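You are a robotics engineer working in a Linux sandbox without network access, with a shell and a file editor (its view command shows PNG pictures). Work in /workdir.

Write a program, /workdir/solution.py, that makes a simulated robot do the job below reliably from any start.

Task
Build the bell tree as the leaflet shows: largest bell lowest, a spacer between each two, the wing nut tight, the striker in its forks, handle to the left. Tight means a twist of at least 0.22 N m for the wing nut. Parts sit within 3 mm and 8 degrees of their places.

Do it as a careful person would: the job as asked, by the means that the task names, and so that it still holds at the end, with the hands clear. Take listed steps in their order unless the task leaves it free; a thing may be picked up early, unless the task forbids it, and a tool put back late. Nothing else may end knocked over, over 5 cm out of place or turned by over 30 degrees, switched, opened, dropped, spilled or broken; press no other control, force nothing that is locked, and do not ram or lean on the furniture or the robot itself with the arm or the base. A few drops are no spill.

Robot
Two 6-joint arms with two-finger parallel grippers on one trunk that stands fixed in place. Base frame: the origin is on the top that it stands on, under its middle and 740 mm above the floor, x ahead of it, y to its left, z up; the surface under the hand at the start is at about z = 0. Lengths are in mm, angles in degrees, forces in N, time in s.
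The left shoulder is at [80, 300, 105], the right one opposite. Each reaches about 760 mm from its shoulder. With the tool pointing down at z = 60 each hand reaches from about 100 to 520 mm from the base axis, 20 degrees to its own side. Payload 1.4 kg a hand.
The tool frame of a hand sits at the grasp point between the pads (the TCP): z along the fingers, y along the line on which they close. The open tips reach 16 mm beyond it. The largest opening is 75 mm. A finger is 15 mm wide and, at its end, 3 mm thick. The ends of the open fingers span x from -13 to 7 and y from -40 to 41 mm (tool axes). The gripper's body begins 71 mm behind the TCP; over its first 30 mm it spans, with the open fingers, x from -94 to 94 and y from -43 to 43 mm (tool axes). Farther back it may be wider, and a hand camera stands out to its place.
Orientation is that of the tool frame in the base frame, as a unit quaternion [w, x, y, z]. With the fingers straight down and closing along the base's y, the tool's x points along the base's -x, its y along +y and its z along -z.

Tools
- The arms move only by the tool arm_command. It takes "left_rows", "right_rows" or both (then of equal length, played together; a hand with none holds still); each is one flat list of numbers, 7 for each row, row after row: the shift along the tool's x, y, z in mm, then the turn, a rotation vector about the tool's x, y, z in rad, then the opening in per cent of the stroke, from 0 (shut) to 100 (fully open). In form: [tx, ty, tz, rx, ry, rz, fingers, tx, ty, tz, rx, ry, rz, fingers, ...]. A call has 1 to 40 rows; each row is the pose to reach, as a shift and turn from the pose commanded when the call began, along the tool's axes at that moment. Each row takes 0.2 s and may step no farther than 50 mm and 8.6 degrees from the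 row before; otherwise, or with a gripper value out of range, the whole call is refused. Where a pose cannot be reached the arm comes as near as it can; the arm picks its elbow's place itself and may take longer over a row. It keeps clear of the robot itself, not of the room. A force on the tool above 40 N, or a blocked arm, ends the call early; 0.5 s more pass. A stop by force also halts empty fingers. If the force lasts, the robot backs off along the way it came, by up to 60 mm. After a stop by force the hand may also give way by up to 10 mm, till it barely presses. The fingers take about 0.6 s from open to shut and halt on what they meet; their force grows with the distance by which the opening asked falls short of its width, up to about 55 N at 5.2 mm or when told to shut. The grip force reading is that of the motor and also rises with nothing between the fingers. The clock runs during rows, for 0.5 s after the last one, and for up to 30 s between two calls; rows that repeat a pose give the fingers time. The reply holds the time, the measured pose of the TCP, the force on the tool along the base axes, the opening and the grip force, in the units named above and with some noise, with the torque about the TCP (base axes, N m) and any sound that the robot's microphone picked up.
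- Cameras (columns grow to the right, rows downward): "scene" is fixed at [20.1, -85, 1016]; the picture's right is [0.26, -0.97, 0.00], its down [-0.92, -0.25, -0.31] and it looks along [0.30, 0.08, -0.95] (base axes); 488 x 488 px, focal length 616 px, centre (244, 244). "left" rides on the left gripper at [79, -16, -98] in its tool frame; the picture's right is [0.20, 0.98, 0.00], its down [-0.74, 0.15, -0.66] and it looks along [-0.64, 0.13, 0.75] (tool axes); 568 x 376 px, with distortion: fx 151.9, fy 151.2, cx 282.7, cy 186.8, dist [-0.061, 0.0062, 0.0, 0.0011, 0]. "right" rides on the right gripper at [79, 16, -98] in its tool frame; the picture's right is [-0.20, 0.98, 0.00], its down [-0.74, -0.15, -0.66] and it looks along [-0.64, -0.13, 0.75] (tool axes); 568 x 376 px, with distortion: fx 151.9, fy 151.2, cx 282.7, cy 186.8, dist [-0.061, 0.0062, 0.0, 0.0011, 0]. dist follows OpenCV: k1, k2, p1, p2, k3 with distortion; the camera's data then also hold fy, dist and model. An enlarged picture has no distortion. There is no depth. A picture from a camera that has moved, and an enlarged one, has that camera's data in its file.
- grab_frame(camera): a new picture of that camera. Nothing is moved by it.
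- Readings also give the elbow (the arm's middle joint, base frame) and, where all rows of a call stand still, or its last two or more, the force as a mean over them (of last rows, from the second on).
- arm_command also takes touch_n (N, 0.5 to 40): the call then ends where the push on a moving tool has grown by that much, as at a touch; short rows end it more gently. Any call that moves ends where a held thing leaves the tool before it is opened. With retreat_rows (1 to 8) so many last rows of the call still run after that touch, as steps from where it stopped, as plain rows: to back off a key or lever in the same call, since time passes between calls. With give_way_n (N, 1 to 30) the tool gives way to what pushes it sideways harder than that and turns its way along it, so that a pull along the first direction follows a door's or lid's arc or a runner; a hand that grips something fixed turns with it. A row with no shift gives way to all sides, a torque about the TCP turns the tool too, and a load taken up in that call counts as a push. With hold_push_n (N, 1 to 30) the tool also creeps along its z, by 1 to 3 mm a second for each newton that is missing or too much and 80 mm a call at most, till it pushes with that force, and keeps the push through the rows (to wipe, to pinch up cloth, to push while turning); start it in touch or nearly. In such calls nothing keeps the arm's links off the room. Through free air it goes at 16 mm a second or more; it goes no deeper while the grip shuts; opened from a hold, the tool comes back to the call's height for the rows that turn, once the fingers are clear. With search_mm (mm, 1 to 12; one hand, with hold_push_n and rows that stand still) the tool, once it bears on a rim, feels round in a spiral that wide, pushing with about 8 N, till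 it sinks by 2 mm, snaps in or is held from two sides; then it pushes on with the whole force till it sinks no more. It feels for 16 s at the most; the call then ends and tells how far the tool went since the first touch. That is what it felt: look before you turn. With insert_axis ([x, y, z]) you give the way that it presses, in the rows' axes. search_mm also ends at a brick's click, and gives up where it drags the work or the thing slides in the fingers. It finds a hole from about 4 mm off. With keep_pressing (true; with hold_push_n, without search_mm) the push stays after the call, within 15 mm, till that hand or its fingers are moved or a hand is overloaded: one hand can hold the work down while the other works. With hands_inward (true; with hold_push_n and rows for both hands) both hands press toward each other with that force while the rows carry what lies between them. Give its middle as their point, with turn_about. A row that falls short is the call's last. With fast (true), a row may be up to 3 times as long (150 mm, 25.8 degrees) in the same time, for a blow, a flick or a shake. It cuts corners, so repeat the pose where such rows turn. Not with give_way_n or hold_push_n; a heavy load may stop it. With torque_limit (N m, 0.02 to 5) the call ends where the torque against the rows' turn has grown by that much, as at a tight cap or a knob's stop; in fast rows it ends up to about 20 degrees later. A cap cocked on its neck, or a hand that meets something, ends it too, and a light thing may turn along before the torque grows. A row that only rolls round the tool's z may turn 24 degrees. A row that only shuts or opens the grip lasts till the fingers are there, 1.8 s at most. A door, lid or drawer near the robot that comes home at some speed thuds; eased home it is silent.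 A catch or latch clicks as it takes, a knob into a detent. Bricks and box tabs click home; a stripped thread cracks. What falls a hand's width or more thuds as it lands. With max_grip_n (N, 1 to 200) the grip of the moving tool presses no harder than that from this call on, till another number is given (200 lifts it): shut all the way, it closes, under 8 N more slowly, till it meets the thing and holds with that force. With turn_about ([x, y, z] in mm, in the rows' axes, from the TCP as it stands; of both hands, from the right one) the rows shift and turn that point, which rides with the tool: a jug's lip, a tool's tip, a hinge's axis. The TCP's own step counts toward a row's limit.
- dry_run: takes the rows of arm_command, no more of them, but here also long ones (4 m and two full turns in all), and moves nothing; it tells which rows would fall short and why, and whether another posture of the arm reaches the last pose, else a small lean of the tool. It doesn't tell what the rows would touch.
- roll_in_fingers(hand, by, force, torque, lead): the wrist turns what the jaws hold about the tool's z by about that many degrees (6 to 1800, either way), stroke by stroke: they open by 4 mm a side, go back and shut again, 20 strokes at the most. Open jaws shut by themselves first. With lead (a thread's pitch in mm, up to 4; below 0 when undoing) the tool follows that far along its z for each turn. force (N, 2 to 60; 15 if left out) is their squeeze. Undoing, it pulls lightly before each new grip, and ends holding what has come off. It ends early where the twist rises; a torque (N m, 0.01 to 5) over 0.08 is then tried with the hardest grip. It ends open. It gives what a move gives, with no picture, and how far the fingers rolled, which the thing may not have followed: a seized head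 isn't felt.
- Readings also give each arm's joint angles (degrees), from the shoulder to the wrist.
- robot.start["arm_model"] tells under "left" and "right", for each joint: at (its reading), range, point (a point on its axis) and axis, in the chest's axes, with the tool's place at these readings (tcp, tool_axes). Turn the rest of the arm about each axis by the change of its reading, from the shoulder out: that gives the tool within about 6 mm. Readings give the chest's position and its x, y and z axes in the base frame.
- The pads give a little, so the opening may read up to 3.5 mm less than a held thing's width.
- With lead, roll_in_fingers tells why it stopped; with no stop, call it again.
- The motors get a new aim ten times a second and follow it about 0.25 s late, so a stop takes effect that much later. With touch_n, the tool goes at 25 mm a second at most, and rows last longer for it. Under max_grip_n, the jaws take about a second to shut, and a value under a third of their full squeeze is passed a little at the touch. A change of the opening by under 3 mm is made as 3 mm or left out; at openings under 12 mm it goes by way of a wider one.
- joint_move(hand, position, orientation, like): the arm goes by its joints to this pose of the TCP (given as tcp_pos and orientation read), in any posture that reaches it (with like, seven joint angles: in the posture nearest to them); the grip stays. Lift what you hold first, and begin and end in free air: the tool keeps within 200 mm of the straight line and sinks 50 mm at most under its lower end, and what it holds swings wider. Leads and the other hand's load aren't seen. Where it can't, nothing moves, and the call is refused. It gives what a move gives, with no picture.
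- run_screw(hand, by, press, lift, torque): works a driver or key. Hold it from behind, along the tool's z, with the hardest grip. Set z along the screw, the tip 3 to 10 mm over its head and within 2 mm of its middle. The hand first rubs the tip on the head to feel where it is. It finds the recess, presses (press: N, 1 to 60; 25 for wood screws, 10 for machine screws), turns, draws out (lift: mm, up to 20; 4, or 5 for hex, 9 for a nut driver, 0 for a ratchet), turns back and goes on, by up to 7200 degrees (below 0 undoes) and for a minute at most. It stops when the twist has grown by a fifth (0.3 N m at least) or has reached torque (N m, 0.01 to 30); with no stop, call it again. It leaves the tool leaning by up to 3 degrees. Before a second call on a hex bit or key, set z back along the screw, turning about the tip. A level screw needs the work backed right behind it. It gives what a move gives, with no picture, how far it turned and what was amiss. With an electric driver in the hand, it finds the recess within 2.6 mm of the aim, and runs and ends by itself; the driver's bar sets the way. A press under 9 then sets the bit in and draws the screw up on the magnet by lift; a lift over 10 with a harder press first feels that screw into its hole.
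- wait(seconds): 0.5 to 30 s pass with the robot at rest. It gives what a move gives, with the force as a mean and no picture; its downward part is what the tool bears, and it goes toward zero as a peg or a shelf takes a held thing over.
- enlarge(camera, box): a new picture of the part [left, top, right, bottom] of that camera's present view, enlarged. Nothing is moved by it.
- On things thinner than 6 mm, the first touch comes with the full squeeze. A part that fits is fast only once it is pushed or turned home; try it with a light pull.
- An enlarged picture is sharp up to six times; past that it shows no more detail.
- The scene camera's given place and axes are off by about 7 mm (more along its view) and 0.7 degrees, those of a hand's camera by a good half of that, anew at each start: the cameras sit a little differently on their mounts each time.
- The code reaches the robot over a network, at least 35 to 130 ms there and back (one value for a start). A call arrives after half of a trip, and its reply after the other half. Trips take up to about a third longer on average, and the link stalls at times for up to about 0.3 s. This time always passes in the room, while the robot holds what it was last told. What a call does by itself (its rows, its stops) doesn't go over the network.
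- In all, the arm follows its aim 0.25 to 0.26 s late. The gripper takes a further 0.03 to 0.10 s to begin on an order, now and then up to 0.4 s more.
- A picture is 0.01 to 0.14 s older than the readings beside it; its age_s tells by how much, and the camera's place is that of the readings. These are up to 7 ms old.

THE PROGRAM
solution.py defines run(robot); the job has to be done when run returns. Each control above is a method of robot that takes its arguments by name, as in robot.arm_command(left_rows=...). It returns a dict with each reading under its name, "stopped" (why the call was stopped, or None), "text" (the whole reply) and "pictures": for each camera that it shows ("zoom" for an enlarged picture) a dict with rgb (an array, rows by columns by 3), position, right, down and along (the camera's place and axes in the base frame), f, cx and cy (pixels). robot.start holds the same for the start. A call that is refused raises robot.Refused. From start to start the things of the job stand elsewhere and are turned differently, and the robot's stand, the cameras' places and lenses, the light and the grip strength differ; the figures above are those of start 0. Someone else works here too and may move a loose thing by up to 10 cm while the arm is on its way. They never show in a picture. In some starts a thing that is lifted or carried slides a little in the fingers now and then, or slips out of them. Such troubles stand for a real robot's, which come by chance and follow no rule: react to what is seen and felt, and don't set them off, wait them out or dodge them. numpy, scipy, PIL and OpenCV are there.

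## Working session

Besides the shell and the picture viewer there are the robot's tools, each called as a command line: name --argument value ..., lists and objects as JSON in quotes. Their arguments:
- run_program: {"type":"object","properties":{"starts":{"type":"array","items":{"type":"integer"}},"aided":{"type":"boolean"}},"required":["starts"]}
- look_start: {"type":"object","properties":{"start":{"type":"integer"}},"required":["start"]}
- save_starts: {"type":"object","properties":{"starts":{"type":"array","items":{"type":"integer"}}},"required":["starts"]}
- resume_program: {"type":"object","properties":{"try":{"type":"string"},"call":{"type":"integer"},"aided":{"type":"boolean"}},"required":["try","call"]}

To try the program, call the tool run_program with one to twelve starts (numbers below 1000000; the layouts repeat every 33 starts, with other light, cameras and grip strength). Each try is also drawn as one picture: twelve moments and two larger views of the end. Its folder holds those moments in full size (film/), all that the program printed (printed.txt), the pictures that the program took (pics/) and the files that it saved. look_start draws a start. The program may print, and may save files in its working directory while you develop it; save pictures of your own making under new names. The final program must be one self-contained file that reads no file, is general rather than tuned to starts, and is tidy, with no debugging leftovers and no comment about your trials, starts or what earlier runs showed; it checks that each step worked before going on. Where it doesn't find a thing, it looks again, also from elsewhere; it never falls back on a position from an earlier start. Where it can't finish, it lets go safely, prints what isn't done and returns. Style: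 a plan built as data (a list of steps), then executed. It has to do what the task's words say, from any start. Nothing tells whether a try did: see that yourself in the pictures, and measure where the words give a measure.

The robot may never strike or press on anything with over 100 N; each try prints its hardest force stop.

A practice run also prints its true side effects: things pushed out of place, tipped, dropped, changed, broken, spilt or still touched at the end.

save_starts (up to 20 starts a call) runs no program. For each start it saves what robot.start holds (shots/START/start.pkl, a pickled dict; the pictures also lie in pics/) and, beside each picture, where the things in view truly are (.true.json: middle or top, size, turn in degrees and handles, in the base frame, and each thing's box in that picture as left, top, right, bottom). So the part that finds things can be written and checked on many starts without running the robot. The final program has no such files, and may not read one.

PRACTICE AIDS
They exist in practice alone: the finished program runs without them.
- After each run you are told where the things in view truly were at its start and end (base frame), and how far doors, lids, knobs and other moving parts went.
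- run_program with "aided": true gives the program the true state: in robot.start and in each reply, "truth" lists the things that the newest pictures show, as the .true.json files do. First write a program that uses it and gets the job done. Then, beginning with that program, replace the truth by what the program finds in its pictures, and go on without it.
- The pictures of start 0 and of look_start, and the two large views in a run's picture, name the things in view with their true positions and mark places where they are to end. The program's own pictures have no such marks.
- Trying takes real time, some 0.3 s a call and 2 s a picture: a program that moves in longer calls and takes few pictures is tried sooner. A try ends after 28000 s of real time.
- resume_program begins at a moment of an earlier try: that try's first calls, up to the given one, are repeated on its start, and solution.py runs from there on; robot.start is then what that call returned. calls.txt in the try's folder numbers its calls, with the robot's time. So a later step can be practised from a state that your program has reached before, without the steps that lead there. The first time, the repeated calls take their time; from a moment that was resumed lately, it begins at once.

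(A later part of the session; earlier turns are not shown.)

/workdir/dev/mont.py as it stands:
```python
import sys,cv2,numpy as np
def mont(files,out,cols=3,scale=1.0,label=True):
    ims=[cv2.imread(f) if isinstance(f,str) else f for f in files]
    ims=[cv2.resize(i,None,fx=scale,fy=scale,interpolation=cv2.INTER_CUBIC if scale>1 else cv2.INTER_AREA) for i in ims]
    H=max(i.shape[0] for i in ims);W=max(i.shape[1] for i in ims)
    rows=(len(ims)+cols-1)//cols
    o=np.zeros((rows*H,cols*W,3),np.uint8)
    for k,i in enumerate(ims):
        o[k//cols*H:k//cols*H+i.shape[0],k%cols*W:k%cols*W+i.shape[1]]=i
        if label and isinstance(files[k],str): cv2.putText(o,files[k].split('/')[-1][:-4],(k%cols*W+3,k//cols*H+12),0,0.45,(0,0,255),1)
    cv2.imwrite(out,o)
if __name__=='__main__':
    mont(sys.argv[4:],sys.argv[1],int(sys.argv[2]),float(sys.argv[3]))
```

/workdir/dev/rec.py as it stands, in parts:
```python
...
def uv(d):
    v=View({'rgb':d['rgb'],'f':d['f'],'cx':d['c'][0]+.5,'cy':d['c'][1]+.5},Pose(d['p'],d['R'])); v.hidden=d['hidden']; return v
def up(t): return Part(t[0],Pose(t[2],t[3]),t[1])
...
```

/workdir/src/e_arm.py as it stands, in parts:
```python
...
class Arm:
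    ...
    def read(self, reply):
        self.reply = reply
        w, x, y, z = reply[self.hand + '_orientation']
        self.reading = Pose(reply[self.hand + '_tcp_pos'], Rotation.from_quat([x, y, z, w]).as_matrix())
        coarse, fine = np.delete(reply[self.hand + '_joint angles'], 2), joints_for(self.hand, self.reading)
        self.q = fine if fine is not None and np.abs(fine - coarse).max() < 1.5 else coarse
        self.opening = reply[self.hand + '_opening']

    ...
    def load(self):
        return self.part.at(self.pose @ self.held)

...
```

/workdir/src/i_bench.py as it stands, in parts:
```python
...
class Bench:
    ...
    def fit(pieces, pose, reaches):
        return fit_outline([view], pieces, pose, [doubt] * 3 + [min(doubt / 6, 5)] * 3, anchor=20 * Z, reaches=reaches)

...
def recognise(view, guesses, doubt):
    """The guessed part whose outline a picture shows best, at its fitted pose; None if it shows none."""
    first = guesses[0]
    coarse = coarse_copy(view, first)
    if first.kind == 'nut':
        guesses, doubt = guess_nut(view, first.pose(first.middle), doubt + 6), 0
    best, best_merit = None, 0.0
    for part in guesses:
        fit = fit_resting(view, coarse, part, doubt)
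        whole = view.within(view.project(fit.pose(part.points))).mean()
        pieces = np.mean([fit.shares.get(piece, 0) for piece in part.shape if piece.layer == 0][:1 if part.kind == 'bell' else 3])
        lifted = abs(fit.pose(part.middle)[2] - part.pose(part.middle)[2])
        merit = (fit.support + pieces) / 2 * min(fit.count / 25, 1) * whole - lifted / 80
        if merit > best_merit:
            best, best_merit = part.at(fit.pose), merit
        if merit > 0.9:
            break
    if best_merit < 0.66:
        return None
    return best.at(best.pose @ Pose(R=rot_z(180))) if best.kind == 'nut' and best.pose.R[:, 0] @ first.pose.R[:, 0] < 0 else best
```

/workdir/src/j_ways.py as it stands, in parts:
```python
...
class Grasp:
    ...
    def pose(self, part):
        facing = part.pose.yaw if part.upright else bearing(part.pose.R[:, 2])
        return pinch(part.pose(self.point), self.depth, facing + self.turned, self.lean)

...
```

```bash
cd /workdir && awk '$1>=754 && $1<=900' runs/040_start34/log.txt | grep -vE "would fall" | cut -c1-200 | head -90
```

```text
754 924s sight_fitted -> <[194.  -20.7 142.4] y-123 t1> 0.92/144 
754 924s STEP start the wing nut on the thread
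754 924s > take nut<[353.1 211.2  10.7] y-35 t91> left lean -32 turned 0 at [ 0.   0.  16.5]
758 936s   inspect -> nut<[343.6 210.8   8. ] y-35 t92> 0.92/104 
758 936s  confirm left nut<[343.6 210.8   8. ] y-35 t92> -> True  
760 939s  move z27 off [-0.5 -0.  -1. ] 0.4 deg op 60.60 F [ 0.4 -0.3  1. ]
761 939s  refit nut moved [ 0.7 -1.3 -1.5] turn [-1.9 -1.5  0. ] 0.84/111
762 940s  move z9 off [ 0.  -1.1  0.7] 0.3 deg op 60.60 F [0.  0.4 1.3]
763 940s  refit nut moved [-0.2 -0.1  1. ] turn [ 2.6  3.7 -0.3] 0.83/126
770 948s  move z4 off [-0.2  0.5  1.1] 0.5 deg op 60.60 F [-1.7 -1.9  4.9]
772 951s  move z50 off [ 4.6 -1.1 -9. ] 2.3 deg op 40.80 F [ 0.1  0.2 -2.1]
773 951s   refit nut moved [ 1.7 -0.1  0.3] turn [-3.   1.3 -0.9] 0.98/125
773 951s  sight_held -> True 0.84/111 0.83/126 0.98/125 
773 951s > enter left -27.21
775 957s   refit nut moved [ 0.2 -0.1 -0.2] turn [ 0.2 -0.1  0.1] 0.91/114
775 957s  sight_held -> True 0.91/114 
777 957s  sight_near -> <[184.9 -10.7   1.6] y-123 t1> 0.87/104 0.83/246 
777 957s   seat [ -0.7   0.3 196. ]
781 962s  move z189 off [-0.2  0.4 -0.2] 0.2 deg op 40.80 F [ 0.3  1.2 -1.4]
783 962s  sight_near -> <[185.6 -11.3   1.1] y-123 t1> 0.98/125 0.92/273 
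783 962s   seat [ -0.3   5.6 182.2]
784 965s  move z175 off [ 2. -3. 10.] 1.9 deg op 40.80 seat [ -0.5  -0.2 179.1] F [-0.7  0.2  3.8]
784 965s  FEEL nut left h-27 lean -32 [0 5] -> [  2.3   1.9 177.9] calls 7
791 972s  move z189 off [ 0.8 -0.8 -0.8] 0.2 deg op 40.80 F [-0.5 -2.1  1.3]
793 972s  sight_near -> <[187.4 -11.    1.4] y-123 t1> 0.99/127 0.91/272 
793 972s   seat [ -0.1  -1.8 180.9]
795 976s  move z189 off [ 0.2  0.  -0.3] 0.2 deg op 40.80 F [-0.6 -1.1 -0.5]
797 976s  sight_near -> <[188.1 -10.5   1.6] y-123 t1> 0.94/118 0.91/267 
797 976s   seat [ -0.2  -0.6 181.5]
798 979s  move z175 off [ 0.7 -0.1  5.3] 1.4 deg op 40.80 seat [  1.9  -1.8 175. ] F [-0.3 -1.9  1.7]
798 979s  FEEL nut left h-27 lean -32 [0 0] -> [  0.8  -0.2 173.2] calls 14
798 979s enter -> <[188.1 -10.5   1.6] y-123 t1>  cpu 4
802 988s move z202 off [-0.5 -1.3 -3.2] 1.1 deg op 61.80 F [-2.9  0.2 -2.2]
804 988s  sight_near -> <[186.  -13.7  -0.3] y-123 t1> 0.95/220 0.93/235 
805 988s sight_fitted -> <[196.7 -20.6 173.1] y-25 t1> 1.00/51 
805 988s STEP turn the wing nut tight
805 988s turning_way -> [right 50 7.79 119.79]  
812 1003s sight_near -> <[181.6 -13.7  -0.3] y-123 t0> 0.83/293 0.80/375 
814 1003s   sight_near -> <[181.8 -14.3  -0.2] y-124 t0> 0.84/294 0.80/327 
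815 1003s  sight_fitted -> <[192.5 -21.1 172.4] y-27 t1> 0.94/45 
815 1003s follow_nut right -> None  
816 1007s move z179 off [0.4 0.9 0.1] 0.7 deg op 61.50 F [2.4 0.1 2.3]
817 1010s swing to 63 at 64 True Mz 0.05 op 61.50 F [1.6 0.  1.7] nut <[192.5 -21.1 172.4] y-27 t0>
819 1010s   sight_near -> <[182.  -13.2   1.1] y-124 t0> 0.91/289 0.83/363 
820 1010s  sight_fitted -> <[192.5 -20.6 173.8] y-24 t0> 0.97/144 
820 1010s follow_nut right 0 -> None  
821 1012s swing to 66 at 66 True Mz -0.01 op 61.50 F [-0.8  0.1 -2.1] nut <[192.5 -20.6 173.8] y-24 t0>
824 1020s swing to 8 at 8 True Mz 0.08 op 40.80 F [ 2.2 -0.6 -0.1] nut <[192.5 -20.6 173.8] y-24 t0>
824 1020s twist 0.08 h 8.5 op 40.80
827 1029s swing to 121 at -239 True Mz -0.04 op 61.80 F [-2.  -0.4 -1.5] nut <[192.5 -20.6 173.6] y-82 t0>
829 1029s   sight_near -> <[184.6 -14.8   0.4] y-124 t0> 0.88/308 0.81/303 
830 1029s  sight_fitted -> None 0.57/4 
832 1029s   sight_near -> <[185.5 -13.6   0.7] y-124 t0> 0.88/327 0.88/327 
833 1029s  sight_fitted -> None 0.26/19 
835 1029s   sight_near -> <[185.4 -13.7   0.5] y-124 t0> 0.89/339 0.89/339 
836 1029s  sight_fitted -> None 0.27/19 
836 1029s TROUBLE in follow_nut the nut is not seen on the rod 
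836 1029s > recover
841 1040s turning_way -> [right 50 7.89 119.89]  
844 1043s sight_near -> <[182.1 -14.   -0.8] y-123 t0> 0.85/392 0.85/392 
846 1043s   sight_near -> <[182.5 -14.5  -0.4] y-123 t0> 0.85/298 0.82/329 
847 1043s  sight_fitted -> <[193.  -21.9 172.2] y-85 t1> 0.92/33 
847 1043s follow_nut right -> None  
848 1047s move z179 off [-0.9  0.7  0.4] 0.4 deg op 61.80 F [2.4 0.6 1.7]
849 1048s swing to 117 at -243 True Mz -0.06 op 61.80 F [-1.8 -0.9 -1.7] nut <[193.  -21.9 172.2] y-85 t0>
851 1048s   sight_near -> <[183.8 -14.8   0.5] y-123 t0> 0.86/295 0.84/314 
852 1048s  sight_fitted -> <[195.7 -22.  172.3] y-85 t0> 0.90/27 
852 1048s follow_nut right 0 -> None  
853 1051s swing to 117 at -242 True Mz -0.01 op 61.80 F [-3.  -0.3 -1.5] nut <[195.7 -22.  172.3] y-85 t0>
855 1062s swing to 8 at 9 True Mz 0.08 op 14.70 F [ 1.9 -1.1 -0.3] nut <[195.7 -22.  172.3] y-85 t0>
855 1062s twist 0.08 h 9.3 op 14.70
858 1068s swing to 77 at 76 True Mz -0.04 op 61.80 F [-2.2 -0.8 -2.2] nut <[195.7 -22.  171.9] y-13 t0>
860 1068s   sight_near -> <[183.2 -14.2   0.6] y-124 t0> 0.88/302 0.76/349 
861 1068s  sight_fitted -> <[195.4 -22.1 171.9] y-9 t0> 0.93/139 
861 1068s follow_nut right 18 -> None  
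862 1071s swing to 77 at 77 True Mz -0.04 op 61.80 F [-2.7 -0.3 -2.6] nut <[195.4 -22.1 171.9] y-13 t0>
865 1080s swing to 8 at 9 True Mz 0.06 op 40.80 F [ 0.5 -2.4  0.1] nut <[195.4 -22.1 171.9] y-13 t0>
865 1080s twist 0.06 h 9.0 op 40.80
868 1089s swing to 121 at -239 True Mz -0.02 op 61.80 F [-3.4 -1.  -2.2] nut <[195.4 -22.1 171.7] y-81 t0>
870 1089s   sight_near -> <[183.9 -14.5   0.5] y-123 t0> 0.90/316 0.87/340 
871 1089s  sight_fitted -> None 1.00/13 
873 1089s   sight_near -> <[183.5 -14.7   0.4] y-124 t0> 0.90/318 0.88/343 
874 1089s  sight_fitted -> None 0.41/29 
876 1089s   sight_near -> <[183.4 -14.7   0.3] y-124 t0> 0.89/352 0.89/352 
877 1089s  sight_fitted -> None 0.41/29 
877 1089s TROUBLE in follow_nut the nut is not seen on the rod 
877 1089s > recover
882 1100s turning_way -> [right 50 8.15 120.15]  
885 1103s sight_near -> <[181.8 -13.8  -0.9] y-123 t0> 0.85/301 0.80/369 
887 1103s   sight_near -> <[182.  -14.3  -0.4] y-123 t0> 0.86/302 0.82/334 
```

```bash
cd /workdir && ls runs/040_start34 | grep -E "^d08(2|3|7)" ; python3 dev/mont.py /tmp/m.png 3 1 $(ls runs/040_start34/d08{30,33,71,74}*.jpg | head -9); tail -30 runs/040_start34/log.txt | cut -c1-160
```

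```text
d0820_263_sight_fitted.jpg
d0829_264_sight_near.jpg
d0829_265_sight_near.jpg
d0830_266_sight_fitted.jpg
d0832_267_sight_near.jpg
d0832_268_sight_near.jpg
d0833_269_sight_fitted.jpg
d0835_270_sight_near.jpg
d0835_271_sight_near.jpg
d0836_272_sight_fitted.jpg
d0870_284_sight_near.jpg
d0870_285_sight_near.jpg
d0871_286_sight_fitted.jpg
d0873_287_sight_near.jpg
d0873_288_sight_near.jpg
d0874_289_sight_fitted.jpg
d0876_290_sight_near.jpg
d0876_291_sight_near.jpg
d0877_292_sight_fitted.jpg
982 1223s follow_nut right -> None  
983 1227s move z178 off [ 0.1  1.5 -0.9] 0.5 deg op 61.80 F [2.3 0.6 1.5]
984 1229s swing to 122 at -238 True Mz -0.02 op 61.80 F [-2.4 -0.5 -2.7] nut <[193.1 -21.5 171.1] y-81 t0>
986 1229s   sight_near -> <[184.  -14.4   0.6] y-124 t0> 0.90/315 0.88/343 
987 1229s  sight_fitted -> None 0.54/13 
989 1229s   sight_near -> <[183.4 -14.6   0.8] y-123 t0> 0.89/315 0.88/341 
990 1229s  sight_fitted -> None 0.34/25 
992 1229s   sight_near -> <[183.2 -14.7   0.7] y-123 t0> 0.88/344 0.88/344 
993 1229s  sight_fitted -> None 0.44/16 
993 1229s TROUBLE in follow_nut the nut is not seen on the rod 
993 1229s > recover
998 1240s turning_way -> [right 50 12.18 120.18]  
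1001 1243s sight_near -> <[181.7 -13.7  -0.7] y-123 t0> 0.84/297 0.80/375 
1003 1243s   sight_near -> <[181.8 -14.2  -0.2] y-123 t0> 0.84/298 0.82/332 
1004 1243s  sight_fitted -> <[192.8 -21.3 171.2] y-80 t0> 0.94/29 
1004 1243s follow_nut right -> None  
1005 1247s move z178 off [-1.7  1.  -0.3] 0.2 deg op 61.80 F [2.1 1.3 2. ]
1006 1249s swing to 122 at -238 True Mz -0.04 op 61.80 F [-3.  -0.6 -1.5] nut <[192.8 -21.3 171.2] y-80 t0>
1008 1249s   sight_near -> <[183.7 -14.4   0.2] y-123 t0> 0.88/343 0.88/343 
1009 1249s  sight_fitted -> None 0.58/15 
1011 1249s   sight_near -> <[183.7 -15.    0.1] y-123 t0> 0.89/342 0.89/342 
1012 1249s  sight_fitted -> None 1.00/12 
1014 1249s   sight_near -> <[183.5 -15.2  -0. ] y-123 t0> 0.88/307 0.87/335 
1015 1249s  sight_fitted -> None 0.92/12 
1015 1249s TROUBLE in follow_nut the nut is not seen on the rod 
1015 1249s > recover
1020 1260s GAVE UP the nut is not seen on the rod
1020 1260s STEP 
1020 1260s STEP 
1021 1265s END cpu 233
```

View /tmp/m.png

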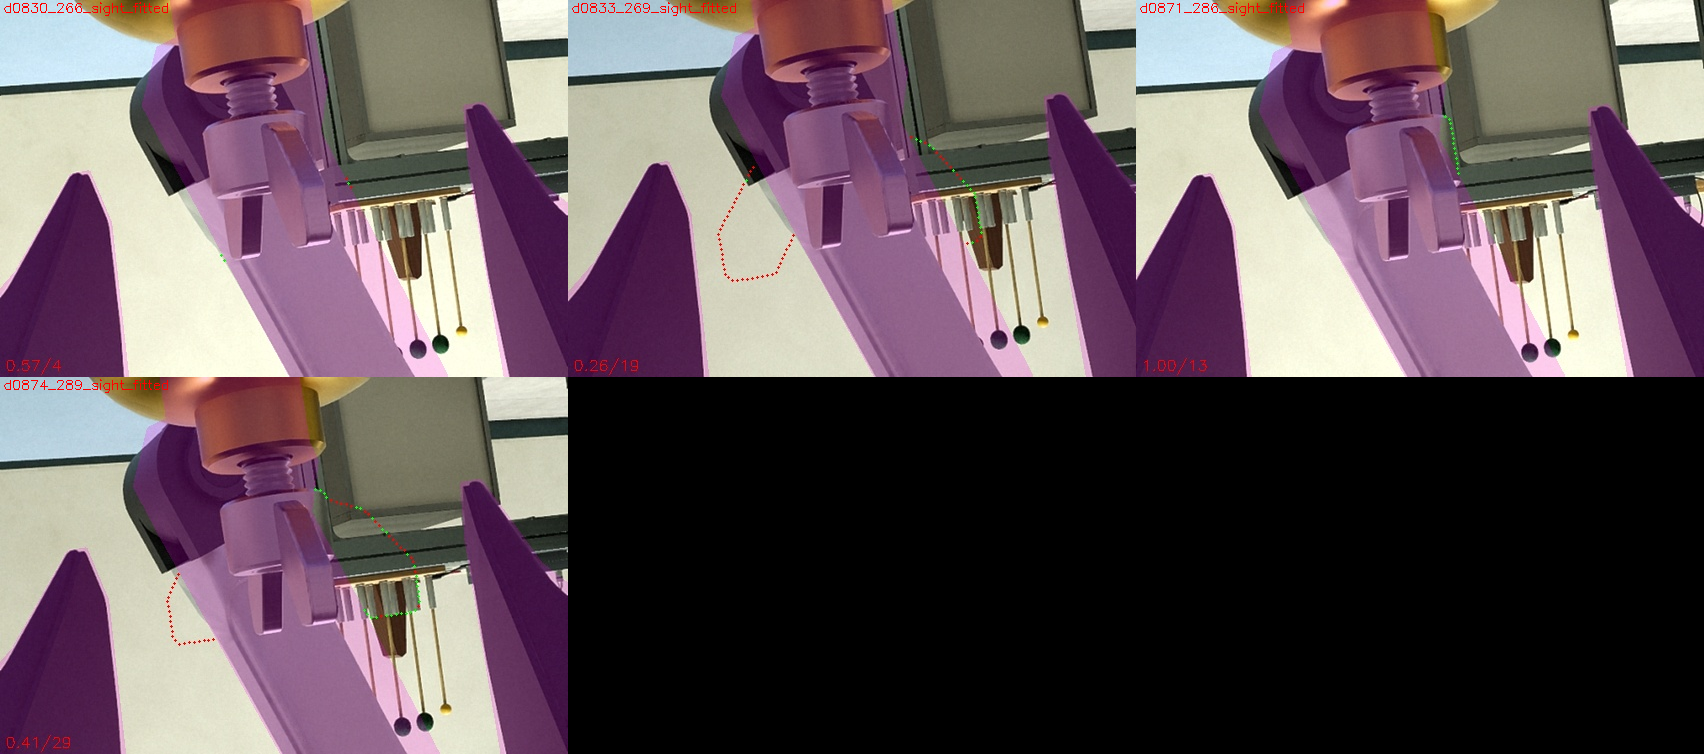

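```bash
cd /workdir && for s in 38 39; do echo == $s; n=$(grep -n "STEP lay" runs/040_start$s/log.txt | head -1 | cut -d: -f1); tail -n +$n runs/040_start$s/log.txt | grep -vE "would fall|refit|adjust" | cut -c1-190 | head -60; done
```

```text
== 38
1753 2220s STEP lay the striker in its forks
1753 2220s > take striker<[ 566.4 -460.     8.4] y-53 t1> right lean 35 turned 0 at [0. 0. 0.]
1757 2227s   inspect -> striker<[ 576.4 -466.8    9.2] y-53 t1> 0.82/80 
1757 2227s  confirm right striker<[ 576.4 -466.8    9.2] y-53 t1> -> True  
1760 2231s  move z29 off [1.  2.  0.8] 0.6 deg op 23.90 F [1.2 0.1 0.9]
1762 2232s  move z16 off [ 0.3  0.1 -0.5] 0.4 deg op 23.90 F [ 3.4 -1.3  0.4]
1767 2236s  move z6 off [ 0.3  0.8 -0.2] 0.3 deg op 23.90 F [-5.6  2.7  0.1]
1769 2239s  move z51 off [-0.7 -0.  -7.9] 1.0 deg op 4.40 F [-2.9  1.3 -2.2]
1770 2239s  sight_held -> True 0.64/76 0.80/98 0.66/77 
1773 2244s sight_held -> True 0.97/111 
1775 2244s sight_near -> <[ 420.  -191.4    0.9] y37 t0> 0.94/661 0.94/661 
1775 2244s  seat [-11.4 -64.6  78.7]
1782 2253s move z45 off [-1.1  0.7 -0.8] 0.6 deg op 4.40 F [-2.   0.3 -2.5]
1783 2253s sight_held -> True 1.00/104 
1785 2253s sight_near -> <[ 420.1 -190.5    1.4] y37 t0> 0.94/662 0.94/662 
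1785 2253s  seat [ -8.9 -65.7  47.1]
1787 2256s move z30 off [-0.   0.8 -0.1] 0.4 deg op 4.40 seat [ -7.7 -65.3  34. ] F [0.1 0.  1. ]
1789 2259s move z68 off [2.4 0.9 3.3] 0.9 deg op 15.50 F [-4.   2.2 -0.9]
1792 2264s  sight_near -> <[ 419.1 -191.2    0.3] y37 t0> 0.82/789 0.82/789 
1793 2264s sight_fitted -> None 0.53/92 
1796 2269s  sight_near -> <[ 418.2 -189.6    0.5] y37 t1> 0.66/170 0.62/361 
1797 2269s sight_fitted -> None 0.47/77 
1800 2272s  sight_near -> <[ 420.3 -192.2    2.2] y37 t0> 0.93/825 0.93/825 
1801 2272s sight_fitted -> None 0.29/48 
1801 2272s > recover
1806 2284s > scan right
1807 2284s scan -> view  
1808 2289s > scan right
1809 2289s scan -> view  
1810 2294s > scan right
1811 2294s scan -> view  
1812 2300s > scan right
1813 2300s scan -> view  
1814 2305s > scan right
1815 2305s scan -> view  
1816 2310s > scan right
1817 2310s scan -> view  
1818 2314s > scan right
1819 2314s scan -> view  
1821 2321s > scan left
1822 2321s scan -> view  
1824 2328s > scan right
1825 2328s scan -> view  
1826 2332s > scan right
1827 2332s scan -> view  
1829 2337s > scan left
1830 2337s scan -> view  
1832 2345s > scan left
1833 2345s scan -> view  
1835 2355s > scan right
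1836 2355s scan -> view  
1837 2359s > scan right
1838 2359s scan -> view  
1838 2359s SURVEY 14 missing [[striker 0]] stand <[ 420.3 -192.2    0. ] y37 t0>
1838 2359s > recover
1843 2367s > scan right
1844 2367s scan -> view  
1845 2373s > scan right
1846 2373s scan -> view  
1847 2377s > scan right
== 39
1311 1834s STEP lay the striker in its forks
1313 1834s > take striker<[ 134.1 -116.9    9.5] y-91 t1> left lean 35 turned 0 at [15.  0.  0.]
1316 1840s   inspect -> None 0.86/121 
1316 1840s  confirm left striker<[ 134.1 -116.9    9.5] y-91 t1> -> False  
1318 1850s > scan right
1320 1850s  inspect -> striker<[ 132.3 -117.     7.5] y-92 t0> 0.91/154 
1320 1850s scan -> view  
1320 1850s SURVEY 1 missing [] stand <[285.2  -4.8   0. ] y-17 t0>
1322 1850s > take striker<[ 132.3 -117.     7.5] y-92 t0> left lean 35 turned 0 at [15.  0.  0.]
1330 1866s   inspect -> None 0.81/117 
1330 1866s  confirm left striker<[ 132.3 -117.     7.5] y-92 t0> -> False  
1332 1874s > scan right
1334 1874s  inspect -> striker<[ 130.9 -116.4    7.2] y-91 t0> 0.87/151 
1334 1874s scan -> view  
1334 1874s SURVEY 1 missing [] stand <[285.2  -4.8   0. ] y-17 t0>
1336 1874s > take striker<[ 130.9 -116.4    7.2] y-91 t0> left lean 35 turned 0 at [15.  0.  0.]
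1342 1886s   inspect -> None 0.88/125 
1342 1886s  confirm left striker<[ 130.9 -116.4    7.2] y-91 t0> -> False  
1344 1894s > scan right
1346 1894s  inspect -> striker<[ 131.5 -117.4    7.9] y-92 t0> 0.93/139 
1346 1894s scan -> view  
1346 1894s SURVEY 1 missing [] stand <[285.2  -4.8   0. ] y-17 t0>
1348 1894s > take striker<[ 131.5 -117.4    7.9] y-92 t0> left lean 35 turned 0 at [15.  0.  0.]
1354 1907s   inspect -> None 0.82/117 
1354 1907s  confirm left striker<[ 131.5 -117.4    7.9] y-92 t0> -> False  
1356 1916s > scan right
1358 1916s  inspect -> striker<[ 131.9 -117.3    8. ] y-91 t0> 0.94/114 
1358 1916s scan -> view  
1358 1916s SURVEY 1 missing [] stand <[285.2  -4.8   0. ] y-17 t0>
1360 1916s > take striker<[ 131.9 -117.3    8. ] y-91 t0> left lean 35 turned 0 at [15.  0.  0.]
1365 1928s   inspect -> None 0.84/119 
1365 1928s  confirm left striker<[ 131.9 -117.3    8. ] y-91 t0> -> False  
1366 1932s > scan left
1368 1932s  inspect -> striker<[ 133.7 -115.1   10.5] y-91 t1> 0.96/161 
1368 1932s scan -> view  
1368 1932s SURVEY 1 missing [] stand <[285.2  -4.8   0. ] y-17 t0>
1370 1932s > take striker<[ 133.7 -115.1   10.5] y-91 t1> left lean 35 turned 0 at [15.  0.  0.]
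1372 1937s   inspect -> None 0.83/116 
1372 1937s  confirm left striker<[ 133.7 -115.1   10.5] y-91 t1> -> False  
1374 1946s > scan right
1376 1946s  inspect -> striker<[ 131.9 -116.1    7.9] y-91 t1> 0.97/175 
1376 1946s scan -> view  
1376 1946s SURVEY 1 missing [] stand <[285.2  -4.8   0. ] y-17 t0>
1378 1946s > take striker<[ 131.9 -116.1    7.9] y-91 t1> left lean 35 turned 0 at [15.  0.  0.]
1383 1958s   inspect -> None 0.86/122 
1383 1958s  confirm left striker<[ 131.9 -116.1    7.9] y-91 t1> -> False  
1385 1966s > scan right
1387 1966s  inspect -> striker<[ 131.6 -116.9    7.6] y-91 t0> 0.92/166 
1387 1966s scan -> view  
1387 1966s SURVEY 1 missing [] stand <[285.2  -4.8   0. ] y-17 t0>
1389 1966s > take striker<[ 131.6 -116.9    7.6] y-91 t0> left lean 35 turned 0 at [15.  0.  0.]
1394 1978s   inspect -> None 0.83/117 
1394 1978s  confirm left striker<[ 131.6 -116.9    7.6] y-91 t0> -> False  
1396 1987s > scan right
1398 1987s  inspect -> striker<[ 132.7 -116.7    7.2] y-92 t0> 0.94/169 
1398 1987s scan -> view  
1398 1987s SURVEY 1 missing [] stand <[285.2  -4.8   0. ] y-17 t0>
1400 1987s > take striker<[ 132.7 -116.7    7.2] y-92 t0> left lean 35 turned 0 at [15.  0.  0.]
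1405 1999s   inspect -> None 0.82/118 
1405 1999s  confirm left striker<[ 132.7 -116.7    7.2] y-92 t0> -> False  
```

```bash
cd /workdir && python3 dev/mont.py /tmp/m.png 3 1 runs/040_start38/d17{93,97}*fitted.jpg runs/040_start38/d1801*fitted.jpg runs/040_start38/d1792*.jpg runs/040_start39/d1316*.jpg runs/040_start39/d1330*.jpg; n=$(grep -n "STEP lay" runs/040_start46/log.txt | head -1 | cut -d: -f1); tail -n +$n runs/040_start46/log.txt | grep -vE "would fall|refit|adjust|scan" | cut -c1-150 | head -24
```

```text
1224 1692s STEP lay the striker in its forks
1226 1692s > take striker<[ 205.3 -186.5    7.2] y-74 t1> right lean 20 turned 0 at [62.  0.  0.]
1230 1701s   inspect -> None 0.93/108 
1230 1701s  confirm right striker<[ 205.3 -186.5    7.2] y-74 t1> -> False  
1234 1710s  inspect -> striker<[ 208.9 -189.5   10.4] y-73 t0> 0.94/152 
1234 1710s SURVEY 1 missing [] stand <[306.8  22.2   0. ] y-12 t0>
1236 1710s > take striker<[ 208.9 -189.5   10.4] y-73 t0> right lean 20 turned 0 at [62.  0.  0.]
1240 1722s   inspect -> None 0.97/105 
1240 1722s  confirm right striker<[ 208.9 -189.5   10.4] y-73 t0> -> False  
1244 1731s  inspect -> striker<[ 209.2 -190.3    7.6] y-73 t1> 0.94/127 
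1244 1731s SURVEY 1 missing [] stand <[306.8  22.2   0. ] y-12 t0>
1246 1731s > take striker<[ 209.2 -190.3    7.6] y-73 t1> right lean 20 turned 0 at [62.  0.  0.]
1249 1742s   inspect -> None 0.99/108 
1249 1742s  confirm right striker<[ 209.2 -190.3    7.6] y-73 t1> -> False  
1252 1747s  inspect -> striker<[ 205.2 -188.1    8.3] y-73 t0> 0.98/175 
1252 1747s SURVEY 1 missing [] stand <[306.8  22.2   0. ] y-12 t0>
1254 1747s > take striker<[ 205.2 -188.1    8.3] y-73 t0> right lean 20 turned 0 at [62.  0.  0.]
1256 1752s   inspect -> None 0.97/112 
1256 1752s  confirm right striker<[ 205.2 -188.1    8.3] y-73 t0> -> False  
1260 1760s  inspect -> striker<[ 206.  -187.     6.7] y-73 t0> 0.76/89 
1260 1760s SURVEY 1 missing [] stand <[306.8  22.2   0. ] y-12 t0>
1262 1760s > take striker<[ 206.  -187.     6.7] y-73 t0> right lean 20 turned 0 at [62.  0.  0.]
1265 1770s   inspect -> None 0.96/111 
1265 1770s  confirm right striker<[ 206.  -187.     6.7] y-73 t0> -> False  
```

View /tmp/m.png

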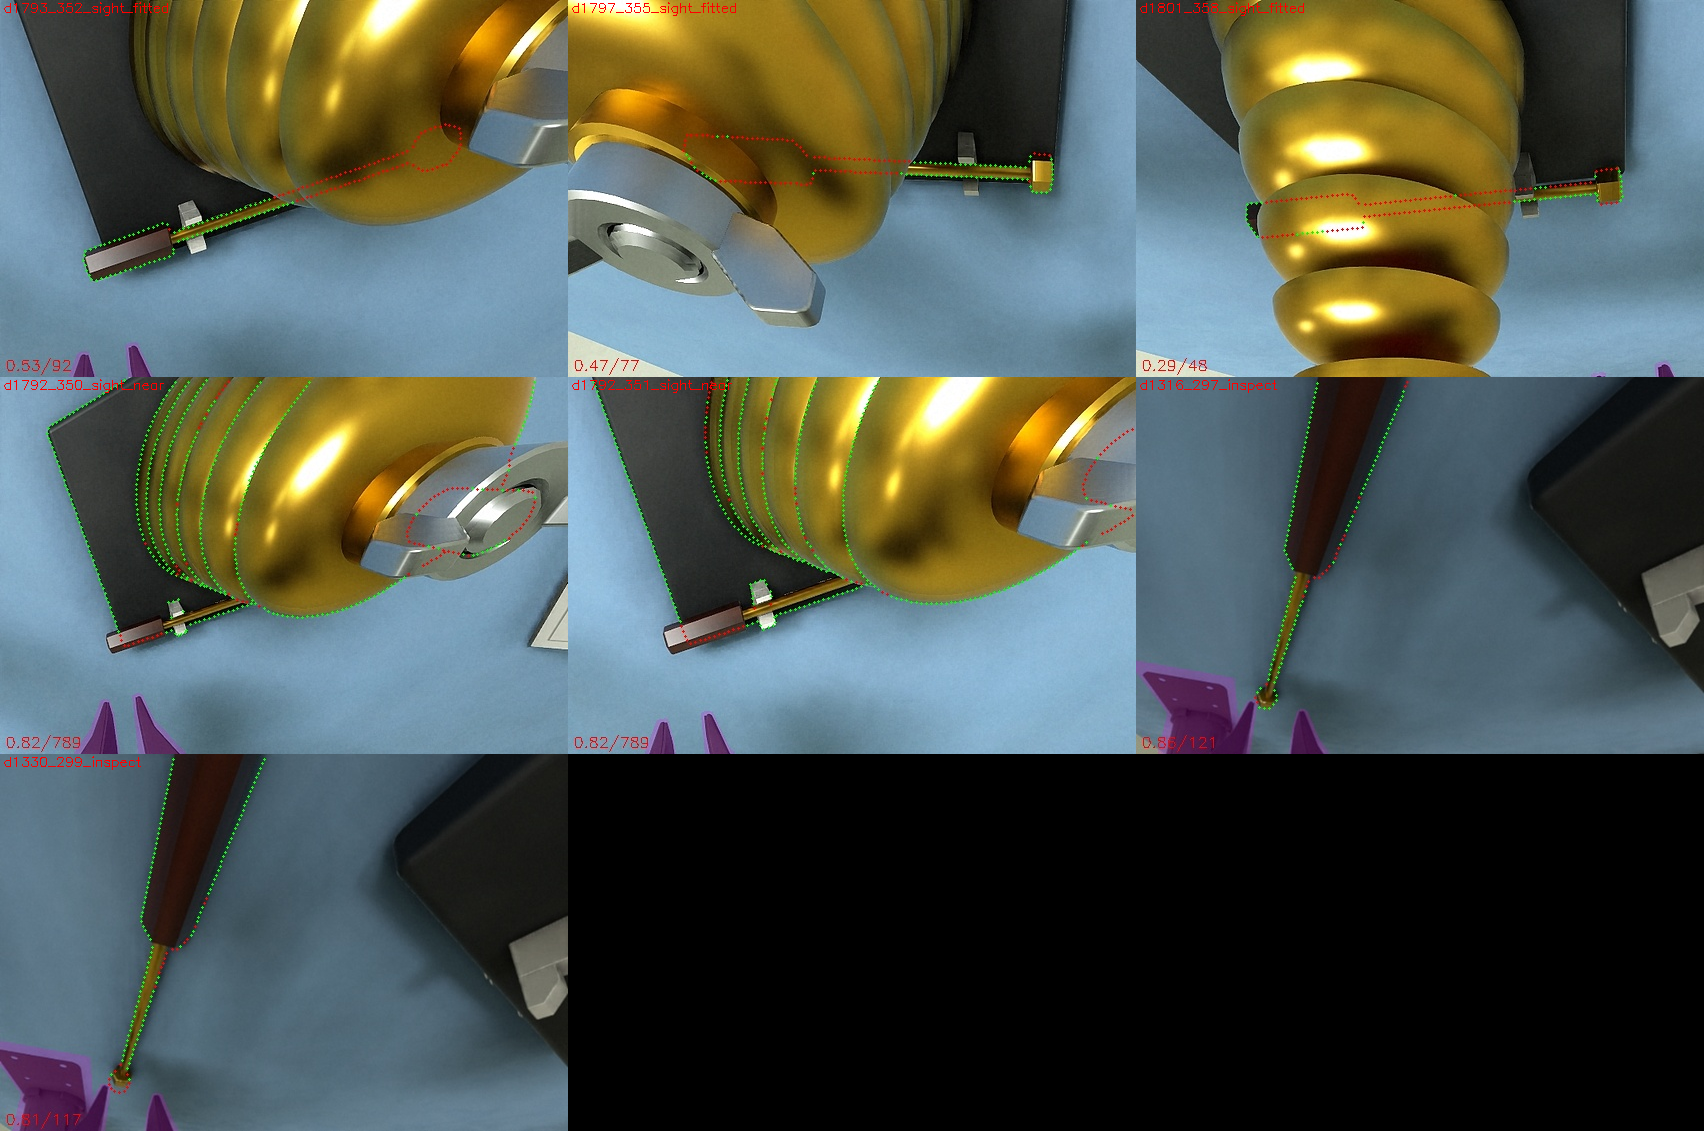

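```bash
cd /workdir && cat dev/rec.py dev/trec.py dev/lib.py | head -70; ls runs/040_start39/rec13{16,30}.pkl runs/040_start46/rec12{30,40}.pkl
```

```text
from lib import *
def uv(d):
    v=View({'rgb':d['rgb'],'f':d['f'],'cx':d['c'][0]+.5,'cy':d['c'][1]+.5},Pose(d['p'],d['R'])); v.hidden=d['hidden']; return v
def up(t): return Part(t[0],Pose(t[2],t[3]),t[1])
def things(k):
    th={}
    for c in ('scene','left','right'):
        for t in json.load(open(f'/workdir/shots/{k%33}/pics/000_{c}.true.json'))['things']: th[(t['name'],tuple(t['centre']))]=t
    return list(th.values())
def recs(run,kind):
    for f in sorted(glob.glob(f'/workdir/runs/{run}_start*/rec*.pkl')):
        d=pickle.load(open(f,'rb'))
        if d['guesses'][0][0]!=kind: continue
        k=int(f.split('start')[1].split('/')[0]); g=[up(t) for t in d['guesses']]; m=g[0].pose(g[0].middle)
        t=min(things(k),key=lambda t:size(np.array(t['centre'][:2])-m[:2])+(0 if kind in t['name'] and 'stand' not in t['name'] else 30))
        yield '%d/%s'%(k,f[-7:-4]),uv(d['view']),g,d['reach'],t,(kind in t['name'] and size(np.array(t['centre'][:2])-m[:2])<70)
import sys; sys.path.insert(0,'/workdir/dev')
from rec import *
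import time,re
ims=[]
src=open('/workdir/src/i_bench.py').read(); src=src[src.index('def recognise'):]; exec(re.sub(r'return best if best_merit.*','return best,best_merit',src))
for kind in sys.argv[2:]:
  good=[];bad=[]; t0=time.time()
  for tag,v,g,reach,t,real in recs(sys.argv[1],kind):
    if kind=='bell': g=g+[Part('bell',g[0].pose,w) for w in BELL_WIDTHS if w not in [x.width for x in g]]
    p,m=recognise(v,g,12)
    ok=p is not None and (kind=='spacer' and m>.9 or real and size(p.pose(p.middle)-t['centre'])<22 and (kind!='bell' or p.width==t['size'][0]) and (kind!='striker' or abs(wrap(p.pose.yaw-t['yaw']))<5) and (kind!='nut' or (abs(p.pose.tilt-t['tilt'])<10 and abs(wrap(p.pose.yaw-t['yaw'],180))<6)))
    (good if ok else bad).append((round(float(m),2),tag))
    if p is not None and ((not ok and m>.55) or (ok and m<.75) or (kind=='nut' and real and not ok)): im=draw(v,p.shape,p.pose,1); cv2.putText(im,tag+' %.2f %s'%(m,ok),(5,20),0,.6,(0,0,255)); ims.append(im)
  print(kind,len(good),'good med %.2f lowest'%np.median([g[0] for g in good]),sorted(good)[:6],'\n  ',len(bad),'bad highest',sorted(bad)[::-1][:5],'%.1f s each'%((time.time()-t0)/(len(good)+len(bad))))
mont(ims[:16],'/tmp/m.png',4,.6)
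import glob,sys,pickle,json
sys.path.insert(0,'/workdir/dev')
for _f in sorted(glob.glob('/workdir/src/*.py')): exec(compile(open(_f).read(),_f,'exec'))
from mont import mont
np.set_printoptions(precision=2,suppress=True,linewidth=170)
def draw(view,pieces,pose,s=2,im=None,col=(0,0,255),crop=False):
    if im is None:
        im=view.rgb[:,:,::-1].copy(); im[view.hidden>0]=im[view.hidden>0]*0.8+[50,0,50]
        im=cv2.resize(im.clip(0,255).astype(np.uint8),None,fx=s,fy=s,interpolation=cv2.INTER_CUBIC)
    allp=[]
    for piece,P,u,n in trace(view,pieces,pose):
        off,st=edge_offsets(view,piece.edge,u,n,2); allp.append(u)
        for a,o,t in zip(u,off,st): cv2.circle(im,tuple(int(v) for v in (a+.5)*s),1,(0,255,0) if t>.03 and abs(o)<1.2 else col,-1)
    if crop and allp:
        u=np.vstack(allp)*s; a=np.maximum(u.min(0)-20,0).astype(int); b=(u.max(0)+20).astype(int); im=im[a[1]:b[1],a[0]:b[0]]
    return im
runs/040_start39/rec1316.pkl
runs/040_start39/rec1330.pkl
runs/040_start46/rec1230.pkl
runs/040_start46/rec1240.pkl
```

```bash
cd /workdir && for s in 33; do grep -vE "would fall|refit|adjust|scan|sight_near|seat" runs/040_start$s/log.txt | grep -nE "SURVEY|STOP|TEXT|TROUBLE|take|put_down|STEP start|GAVE" | cut -c1-330 | tail -50; done
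```

```text
228:599 720s  TEXT left hand out of reach, approached as far as the arm can: row 1 (row 1: the arm would meet
229:600 721s  TEXT left hand out of reach, approached as far as the arm can: row 1 (row 1: the arm would meet
230:602 723s  TEXT left hand out of reach, approached as far as the arm can: row 1 (row 1: the arm would meet
233:605 725s  TEXT left hand out of reach, approached as far as the arm can: row 1 (row 1: the arm would meet
234:607 727s  TEXT left hand out of reach, approached as far as the arm can: row 1 (row 1: the arm would meet
235:608 728s  TEXT left hand out of reach, approached as far as the arm can: row 1 (row 1: the arm would meet
236:610 729s  TEXT left hand out of reach, approached as far as the arm can: row 1 (row 1: the arm would meet
237:611 730s  TEXT left hand out of reach, approached as far as the arm can: row 1 (row 1: the arm would meet
238:613 732s  TEXT left hand out of reach, approached as far as the arm can: row 1 (row 1: the arm would meet
242:626 744s  STOP stopped in row 3 (left hand): the arm was blocked (arm near the robot's body); the command
243:626 744s  TEXT left hand out of reach, approached as far as the arm can: row 3 (row 3: the arm would meet
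244:626 744s TROUBLE in take the left hand was stopped 1.00/57 0.95/59
246:629 746s  TEXT left hand out of reach, approached as far as the arm can: row 1 (row 1: the arm would meet
247:632 749s > put_down left
248:635 754s  TEXT left hand out of reach, approached as far as the arm can: row 1 (row 1: the arm would meet
253:645 765s > take spacer<[144.4  37.7   4.3] y-16 t0> left lean 30 turned 220 at [0.  0.  4.5]
271:685 815s > take 56 mm bell<[ 300.6 -172.3   -0.9] y-0 t0> right lean 35 turned 0 at [ 0.   0.  20.5]
286:721 857s STEP start the wing nut on the thread
287:733 857s > take nut<[183.7 208.8   9.3] y-2 t90> left lean 34 turned 180 at [ 0.   0.  16.5]
308:789 955s SURVEY 14 missing [[nut 0]] stand <[367.8   7.1   0. ] y-159 t0>
312:800 975s SURVEY 2 missing [] stand <[367.8   7.1   0. ] y-159 t0>
313:810 975s > take nut<[176.8 207.9   8.2] y-13 t93> left lean 34 turned 180 at [ 0.   0.  16.5]
326:838 1022s SURVEY 6 missing [] stand <[367.8   7.1   0. ] y-159 t0>
327:850 1022s > take nut<[178.8 206.3   9.1] y-12 t94> left lean 34 turned 180 at [ 0.   0.  16.5]
331:855 1033s SURVEY 1 missing [] stand <[367.8   7.1   0. ] y-159 t0>
332:859 1033s > take nut<[179.2 208.3   7.9] y-16 t89> left lean -32 turned 0 at [ 0.   0.  16.5]
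338:875 1053s  STOP stopped in row 1 (left hand): the force on the tool passed its limit at 40 N (the readings
339:875 1053s TROUBLE in take the fingers missed the nut 0.72/97 0.76/114
341:891 1060s > take nut<[176.1 206.3   6. ] y-11 t90> left lean 34 turned 180 at [ 0.   0.  16.5]
347:901 1080s SURVEY 2 missing [] stand <[367.8   7.1   0. ] y-159 t0>
348:913 1080s > take nut<[174.4 204.5   8.9] y-9 t94> left lean 34 turned 180 at [ 0.   0.  16.5]
349:914 1086s  TEXT left hand out of reach, approached as far as the arm can: row 14 (row 14: the arm would me
354:925 1104s SURVEY 2 missing [] stand <[367.8   7.1   0. ] y-159 t0>
355:937 1104s > take nut<[173.2 204.7   8.2] y-11 t93> left lean 34 turned 180 at [ 0.   0.  16.5]
372:977 1177s SURVEY 9 missing [] stand <[367.8   7.1   0. ] y-159 t0>
373:983 1177s > take nut<[175.2 205.7   7.7] y-18 t90> left lean 34 turned 180 at [ 0.   0.  16.5]
377:989 1189s SURVEY 1 missing [] stand <[367.8   7.1   0. ] y-159 t0>
378:1001 1189s > take nut<[176.6 205.2   7.8] y-7 t88> left lean -40 turned 0 at [ 0.   0.  16.5]
379:1002 1195s  TEXT left hand out of reach, approached as far as the arm can: row 17 (row 17: the arm would me
380:1005 1198s  TEXT left hand out of reach, approached as far as the arm can: row 1 (row 1: the arm would meet
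381:1006 1199s  TEXT left hand out of reach, approached as far as the arm can: row 1 (row 1: the arm would meet
382:1009 1201s  TEXT left hand out of reach, approached as far as the arm can: row 1 (row 1: the arm would meet
388:1017 1213s SURVEY 2 missing [] stand <[367.8   7.1   0. ] y-159 t0>
389:1029 1213s > take nut<[174.4 206.4   6.8] y-12 t88> left lean 34 turned 180 at [ 0.   0.  16.5]
393:1035 1224s SURVEY 1 missing [] stand <[367.8   7.1   0. ] y-159 t0>
395:1043 1224s TROUBLE in sweep no hand can get at the nut 
398:1055 1231s TROUBLE in sweep no hand can get at the nut 
401:1067 1236s TROUBLE in sweep no hand can get at the nut 
404:1079 1242s TROUBLE in sweep no hand can get at the nut 
406:1083 1247s GAVE UP no hand can get at the nut
```

```bash
cd /workdir && cat > /tmp/t1.py <<'P'
import sys; sys.path.insert(0,'/workdir/dev')
from rec import *
src=open('/workdir/src/i_bench.py').read(); src=src[src.index('def recognise'):]
exec(src.replace("        if merit > best_merit:","        print('  sup %.2f pieces'%fit.support,[round(fit.shares.get(p,0),2) for p in part.shape],'whole %.2f lifted %.1f merit %.2f'%(whole,lifted,merit),fit.pose(part.middle))\n        if merit > best_merit:"))
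for f in sys.argv[1:]:
    d=pickle.load(open(f,'rb')); print(f); recognise(uv(d['view']),[up(t) for t in d['guesses']],d['reach'])
P
python3 /tmp/t1.py runs/040_start39/rec13{16,30,42}.pkl runs/040_start46/rec12{30,40,49}.pkl; awk '$1>=721 && $1<=892' runs/040_start33/log.txt | grep -vE "would fall|scan" | cut -c1-250; ls runs/040_start33/d07[34]* runs/040_start33/d08[0-7]*inspect*
```

```text
runs/040_start39/rec1316.pkl
  sup 0.86 pieces [0.83, 0.82, 0.91] whole 0.85 lifted 6.3 merit 0.65 [ 130.41 -110.52   15.79]
runs/040_start39/rec1330.pkl
  sup 0.81 pieces [0.89, 0.25, 0.82] whole 0.85 lifted 10.2 merit 0.50 [ 128.69 -110.22   17.69]
runs/040_start39/rec1342.pkl
  sup 0.88 pieces [0.82, 0.9, 1.0] whole 0.85 lifted 8.6 merit 0.65 [ 128.86 -111.13   15.79]
runs/040_start46/rec1230.pkl
  sup 0.93 pieces [0.43, 0.82, 0.98] whole 0.66 lifted 2.8 merit 0.52 [ 206.99 -185.74    9.98]
runs/040_start46/rec1240.pkl
  sup 0.97 pieces [0, 0.73, 1.0] whole 0.50 lifted 0.5 merit 0.38 [ 205.53 -184.9    10.91]
runs/040_start46/rec1249.pkl
  sup 0.99 pieces [0, 0.92, 1.0] whole 0.50 lifted 2.2 merit 0.38 [ 205.98 -184.81    9.8 ]
721 857s sight_fitted -> <[373.7  -4.5 143.5] y-159 t1> 0.83/140 
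721 857s STEP start the wing nut on the thread
733 857s > take nut<[183.7 208.8   9.3] y-2 t90> left lean 34 turned 180 at [ 0.   0.  16.5]
736 867s   inspect -> None 0.44/71 
736 867s  confirm left nut<[183.7 208.8   9.3] y-2 t90> -> False  
739 874s  inspect -> None 0.57/62 
742 878s  inspect -> None 0.57/47 
743 878s  inspect -> None  
746 884s  inspect -> None 0.53/61 
747 884s  inspect -> None  
751 890s  inspect -> None  
755 896s  inspect -> None 0.68/69 
756 896s  inspect -> None  
757 896s  inspect -> None  
758 896s  inspect -> None  
762 902s  inspect -> None  
763 902s  inspect -> None  
764 902s  inspect -> None  
775 927s  inspect -> None  
779 936s  inspect -> None 0.43/30 
785 948s  inspect -> None 0.46/31 
786 948s  inspect -> None  
787 948s  inspect -> None  
789 955s SURVEY 14 missing [[nut 0]] stand <[367.8   7.1   0. ] y-159 t0>
789 955s > recover
796 967s  inspect -> None 0.52/55 
800 975s  inspect -> nut<[176.8 207.9   8.2] y-13 t93> 0.79/73 
800 975s SURVEY 2 missing [] stand <[367.8   7.1   0. ] y-159 t0>
810 975s > take nut<[176.8 207.9   8.2] y-13 t93> left lean 34 turned 180 at [ 0.   0.  16.5]
812 981s   inspect -> None 0.46/78 
812 981s  confirm left nut<[176.8 207.9   8.2] y-13 t93> -> False  
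815 987s  inspect -> None 0.53/45 
816 987s  inspect -> None 0.27/9 
817 987s  inspect -> None  
821 996s  inspect -> None 0.43/50 
825 1004s  inspect -> None 0.66/72 
826 1004s  inspect -> None  
830 1011s  inspect -> None 0.44/49 
833 1016s  inspect -> None  
834 1016s  inspect -> None  
838 1022s  inspect -> nut<[178.8 206.3   9.1] y-12 t94> 0.84/61 
838 1022s SURVEY 6 missing [] stand <[367.8   7.1   0. ] y-159 t0>
850 1022s > take nut<[178.8 206.3   9.1] y-12 t94> left lean 34 turned 180 at [ 0.   0.  16.5]
852 1030s   inspect -> None 0.42/75 
852 1030s  confirm left nut<[178.8 206.3   9.1] y-12 t94> -> False  
855 1033s  inspect -> nut<[179.2 208.3   7.9] y-16 t89> 0.72/83 
855 1033s SURVEY 1 missing [] stand <[367.8   7.1   0. ] y-159 t0>
859 1033s > take nut<[179.2 208.3   7.9] y-16 t89> left lean -32 turned 0 at [ 0.   0.  16.5]
861 1040s   inspect -> nut<[173.8 205.    4.3] y-10 t91> 0.76/89 
861 1040s  confirm left nut<[173.8 205.    4.3] y-10 t91> -> True  
862 1042s  move z23 off [0.1 0.6 0.5] 0.5 deg op 60.70 F [2.4 0.2 0.2]
863 1042s  refit nut moved [ 1.9  1.7 -0.5] turn [-0.5 -5.8  0.2] 0.72/97
866 1045s  move z6 off [-0.8  0.8  1.2] 0.3 deg op 60.80 F [-0.3 -1.5 -0.8]
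867 1045s  refit nut moved [ 0.6 -0.4  2.4] turn [-0.7 -3.4 -0.8] 0.76/114
874 1052s  move z3 off [-1.1  2.   2.9] 0.6 deg op 60.80 F [ 3.7 14.1 22.9]
875 1053s  STOP stopped in row 1 (left hand): the force on the tool passed its limit at 40 N (the readings
875 1053s TROUBLE in take the fingers missed the nut 0.72/97 0.76/114
875 1053s > recover
891 1060s > take nut<[176.1 206.3   6. ] y-11 t90> left lean 34 turned 180 at [ 0.   0.  16.5]
runs/040_start33/d0736_218_inspect.jpg
runs/040_start33/d0739_219_inspect.jpg
runs/040_start33/d0742_220_inspect.jpg
runs/040_start33/d0746_221_inspect.jpg
runs/040_start33/d0800_226_inspect.jpg
runs/040_start33/d0812_227_inspect.jpg
runs/040_start33/d0815_228_inspect.jpg
runs/040_start33/d0816_229_inspect.jpg
runs/040_start33/d0821_230_inspect.jpg
runs/040_start33/d0825_231_inspect.jpg
runs/040_start33/d0830_232_inspect.jpg
runs/040_start33/d0838_233_inspect.jpg
runs/040_start33/d0852_234_inspect.jpg
runs/040_start33/d0855_235_inspect.jpg
runs/040_start33/d0861_236_inspect.jpg
```

```bash
cd /workdir && python3 dev/mont.py /tmp/m.png 3 1 runs/040_start33/d0{736,739,800,812,825,838,852,861,875}*.jpg; python3 - <<'P'
import json
for c in ('scene','left'):
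  for t in json.load(open(f'/workdir/shots/0/pics/000_{c}.true.json'))['things']:
    if 'nut' in t['name']: print(t)
P
```

```text
{'name': 'wing nut', 'centre': [186.0, 219.0, 9.0], 'size': [42.0, 17.0, 21.0], 'yaw': 178.0, 'tilt': 90, 'foot_top_z': [0.0, 17.0], 'box': [95, 295, 113, 320]}
{'name': 'wing nut', 'centre': [186.0, 219.0, 9.0], 'size': [42.0, 17.0, 21.0], 'yaw': 178.0, 'tilt': 90, 'foot_top_z': [0.0, 17.0]}
```

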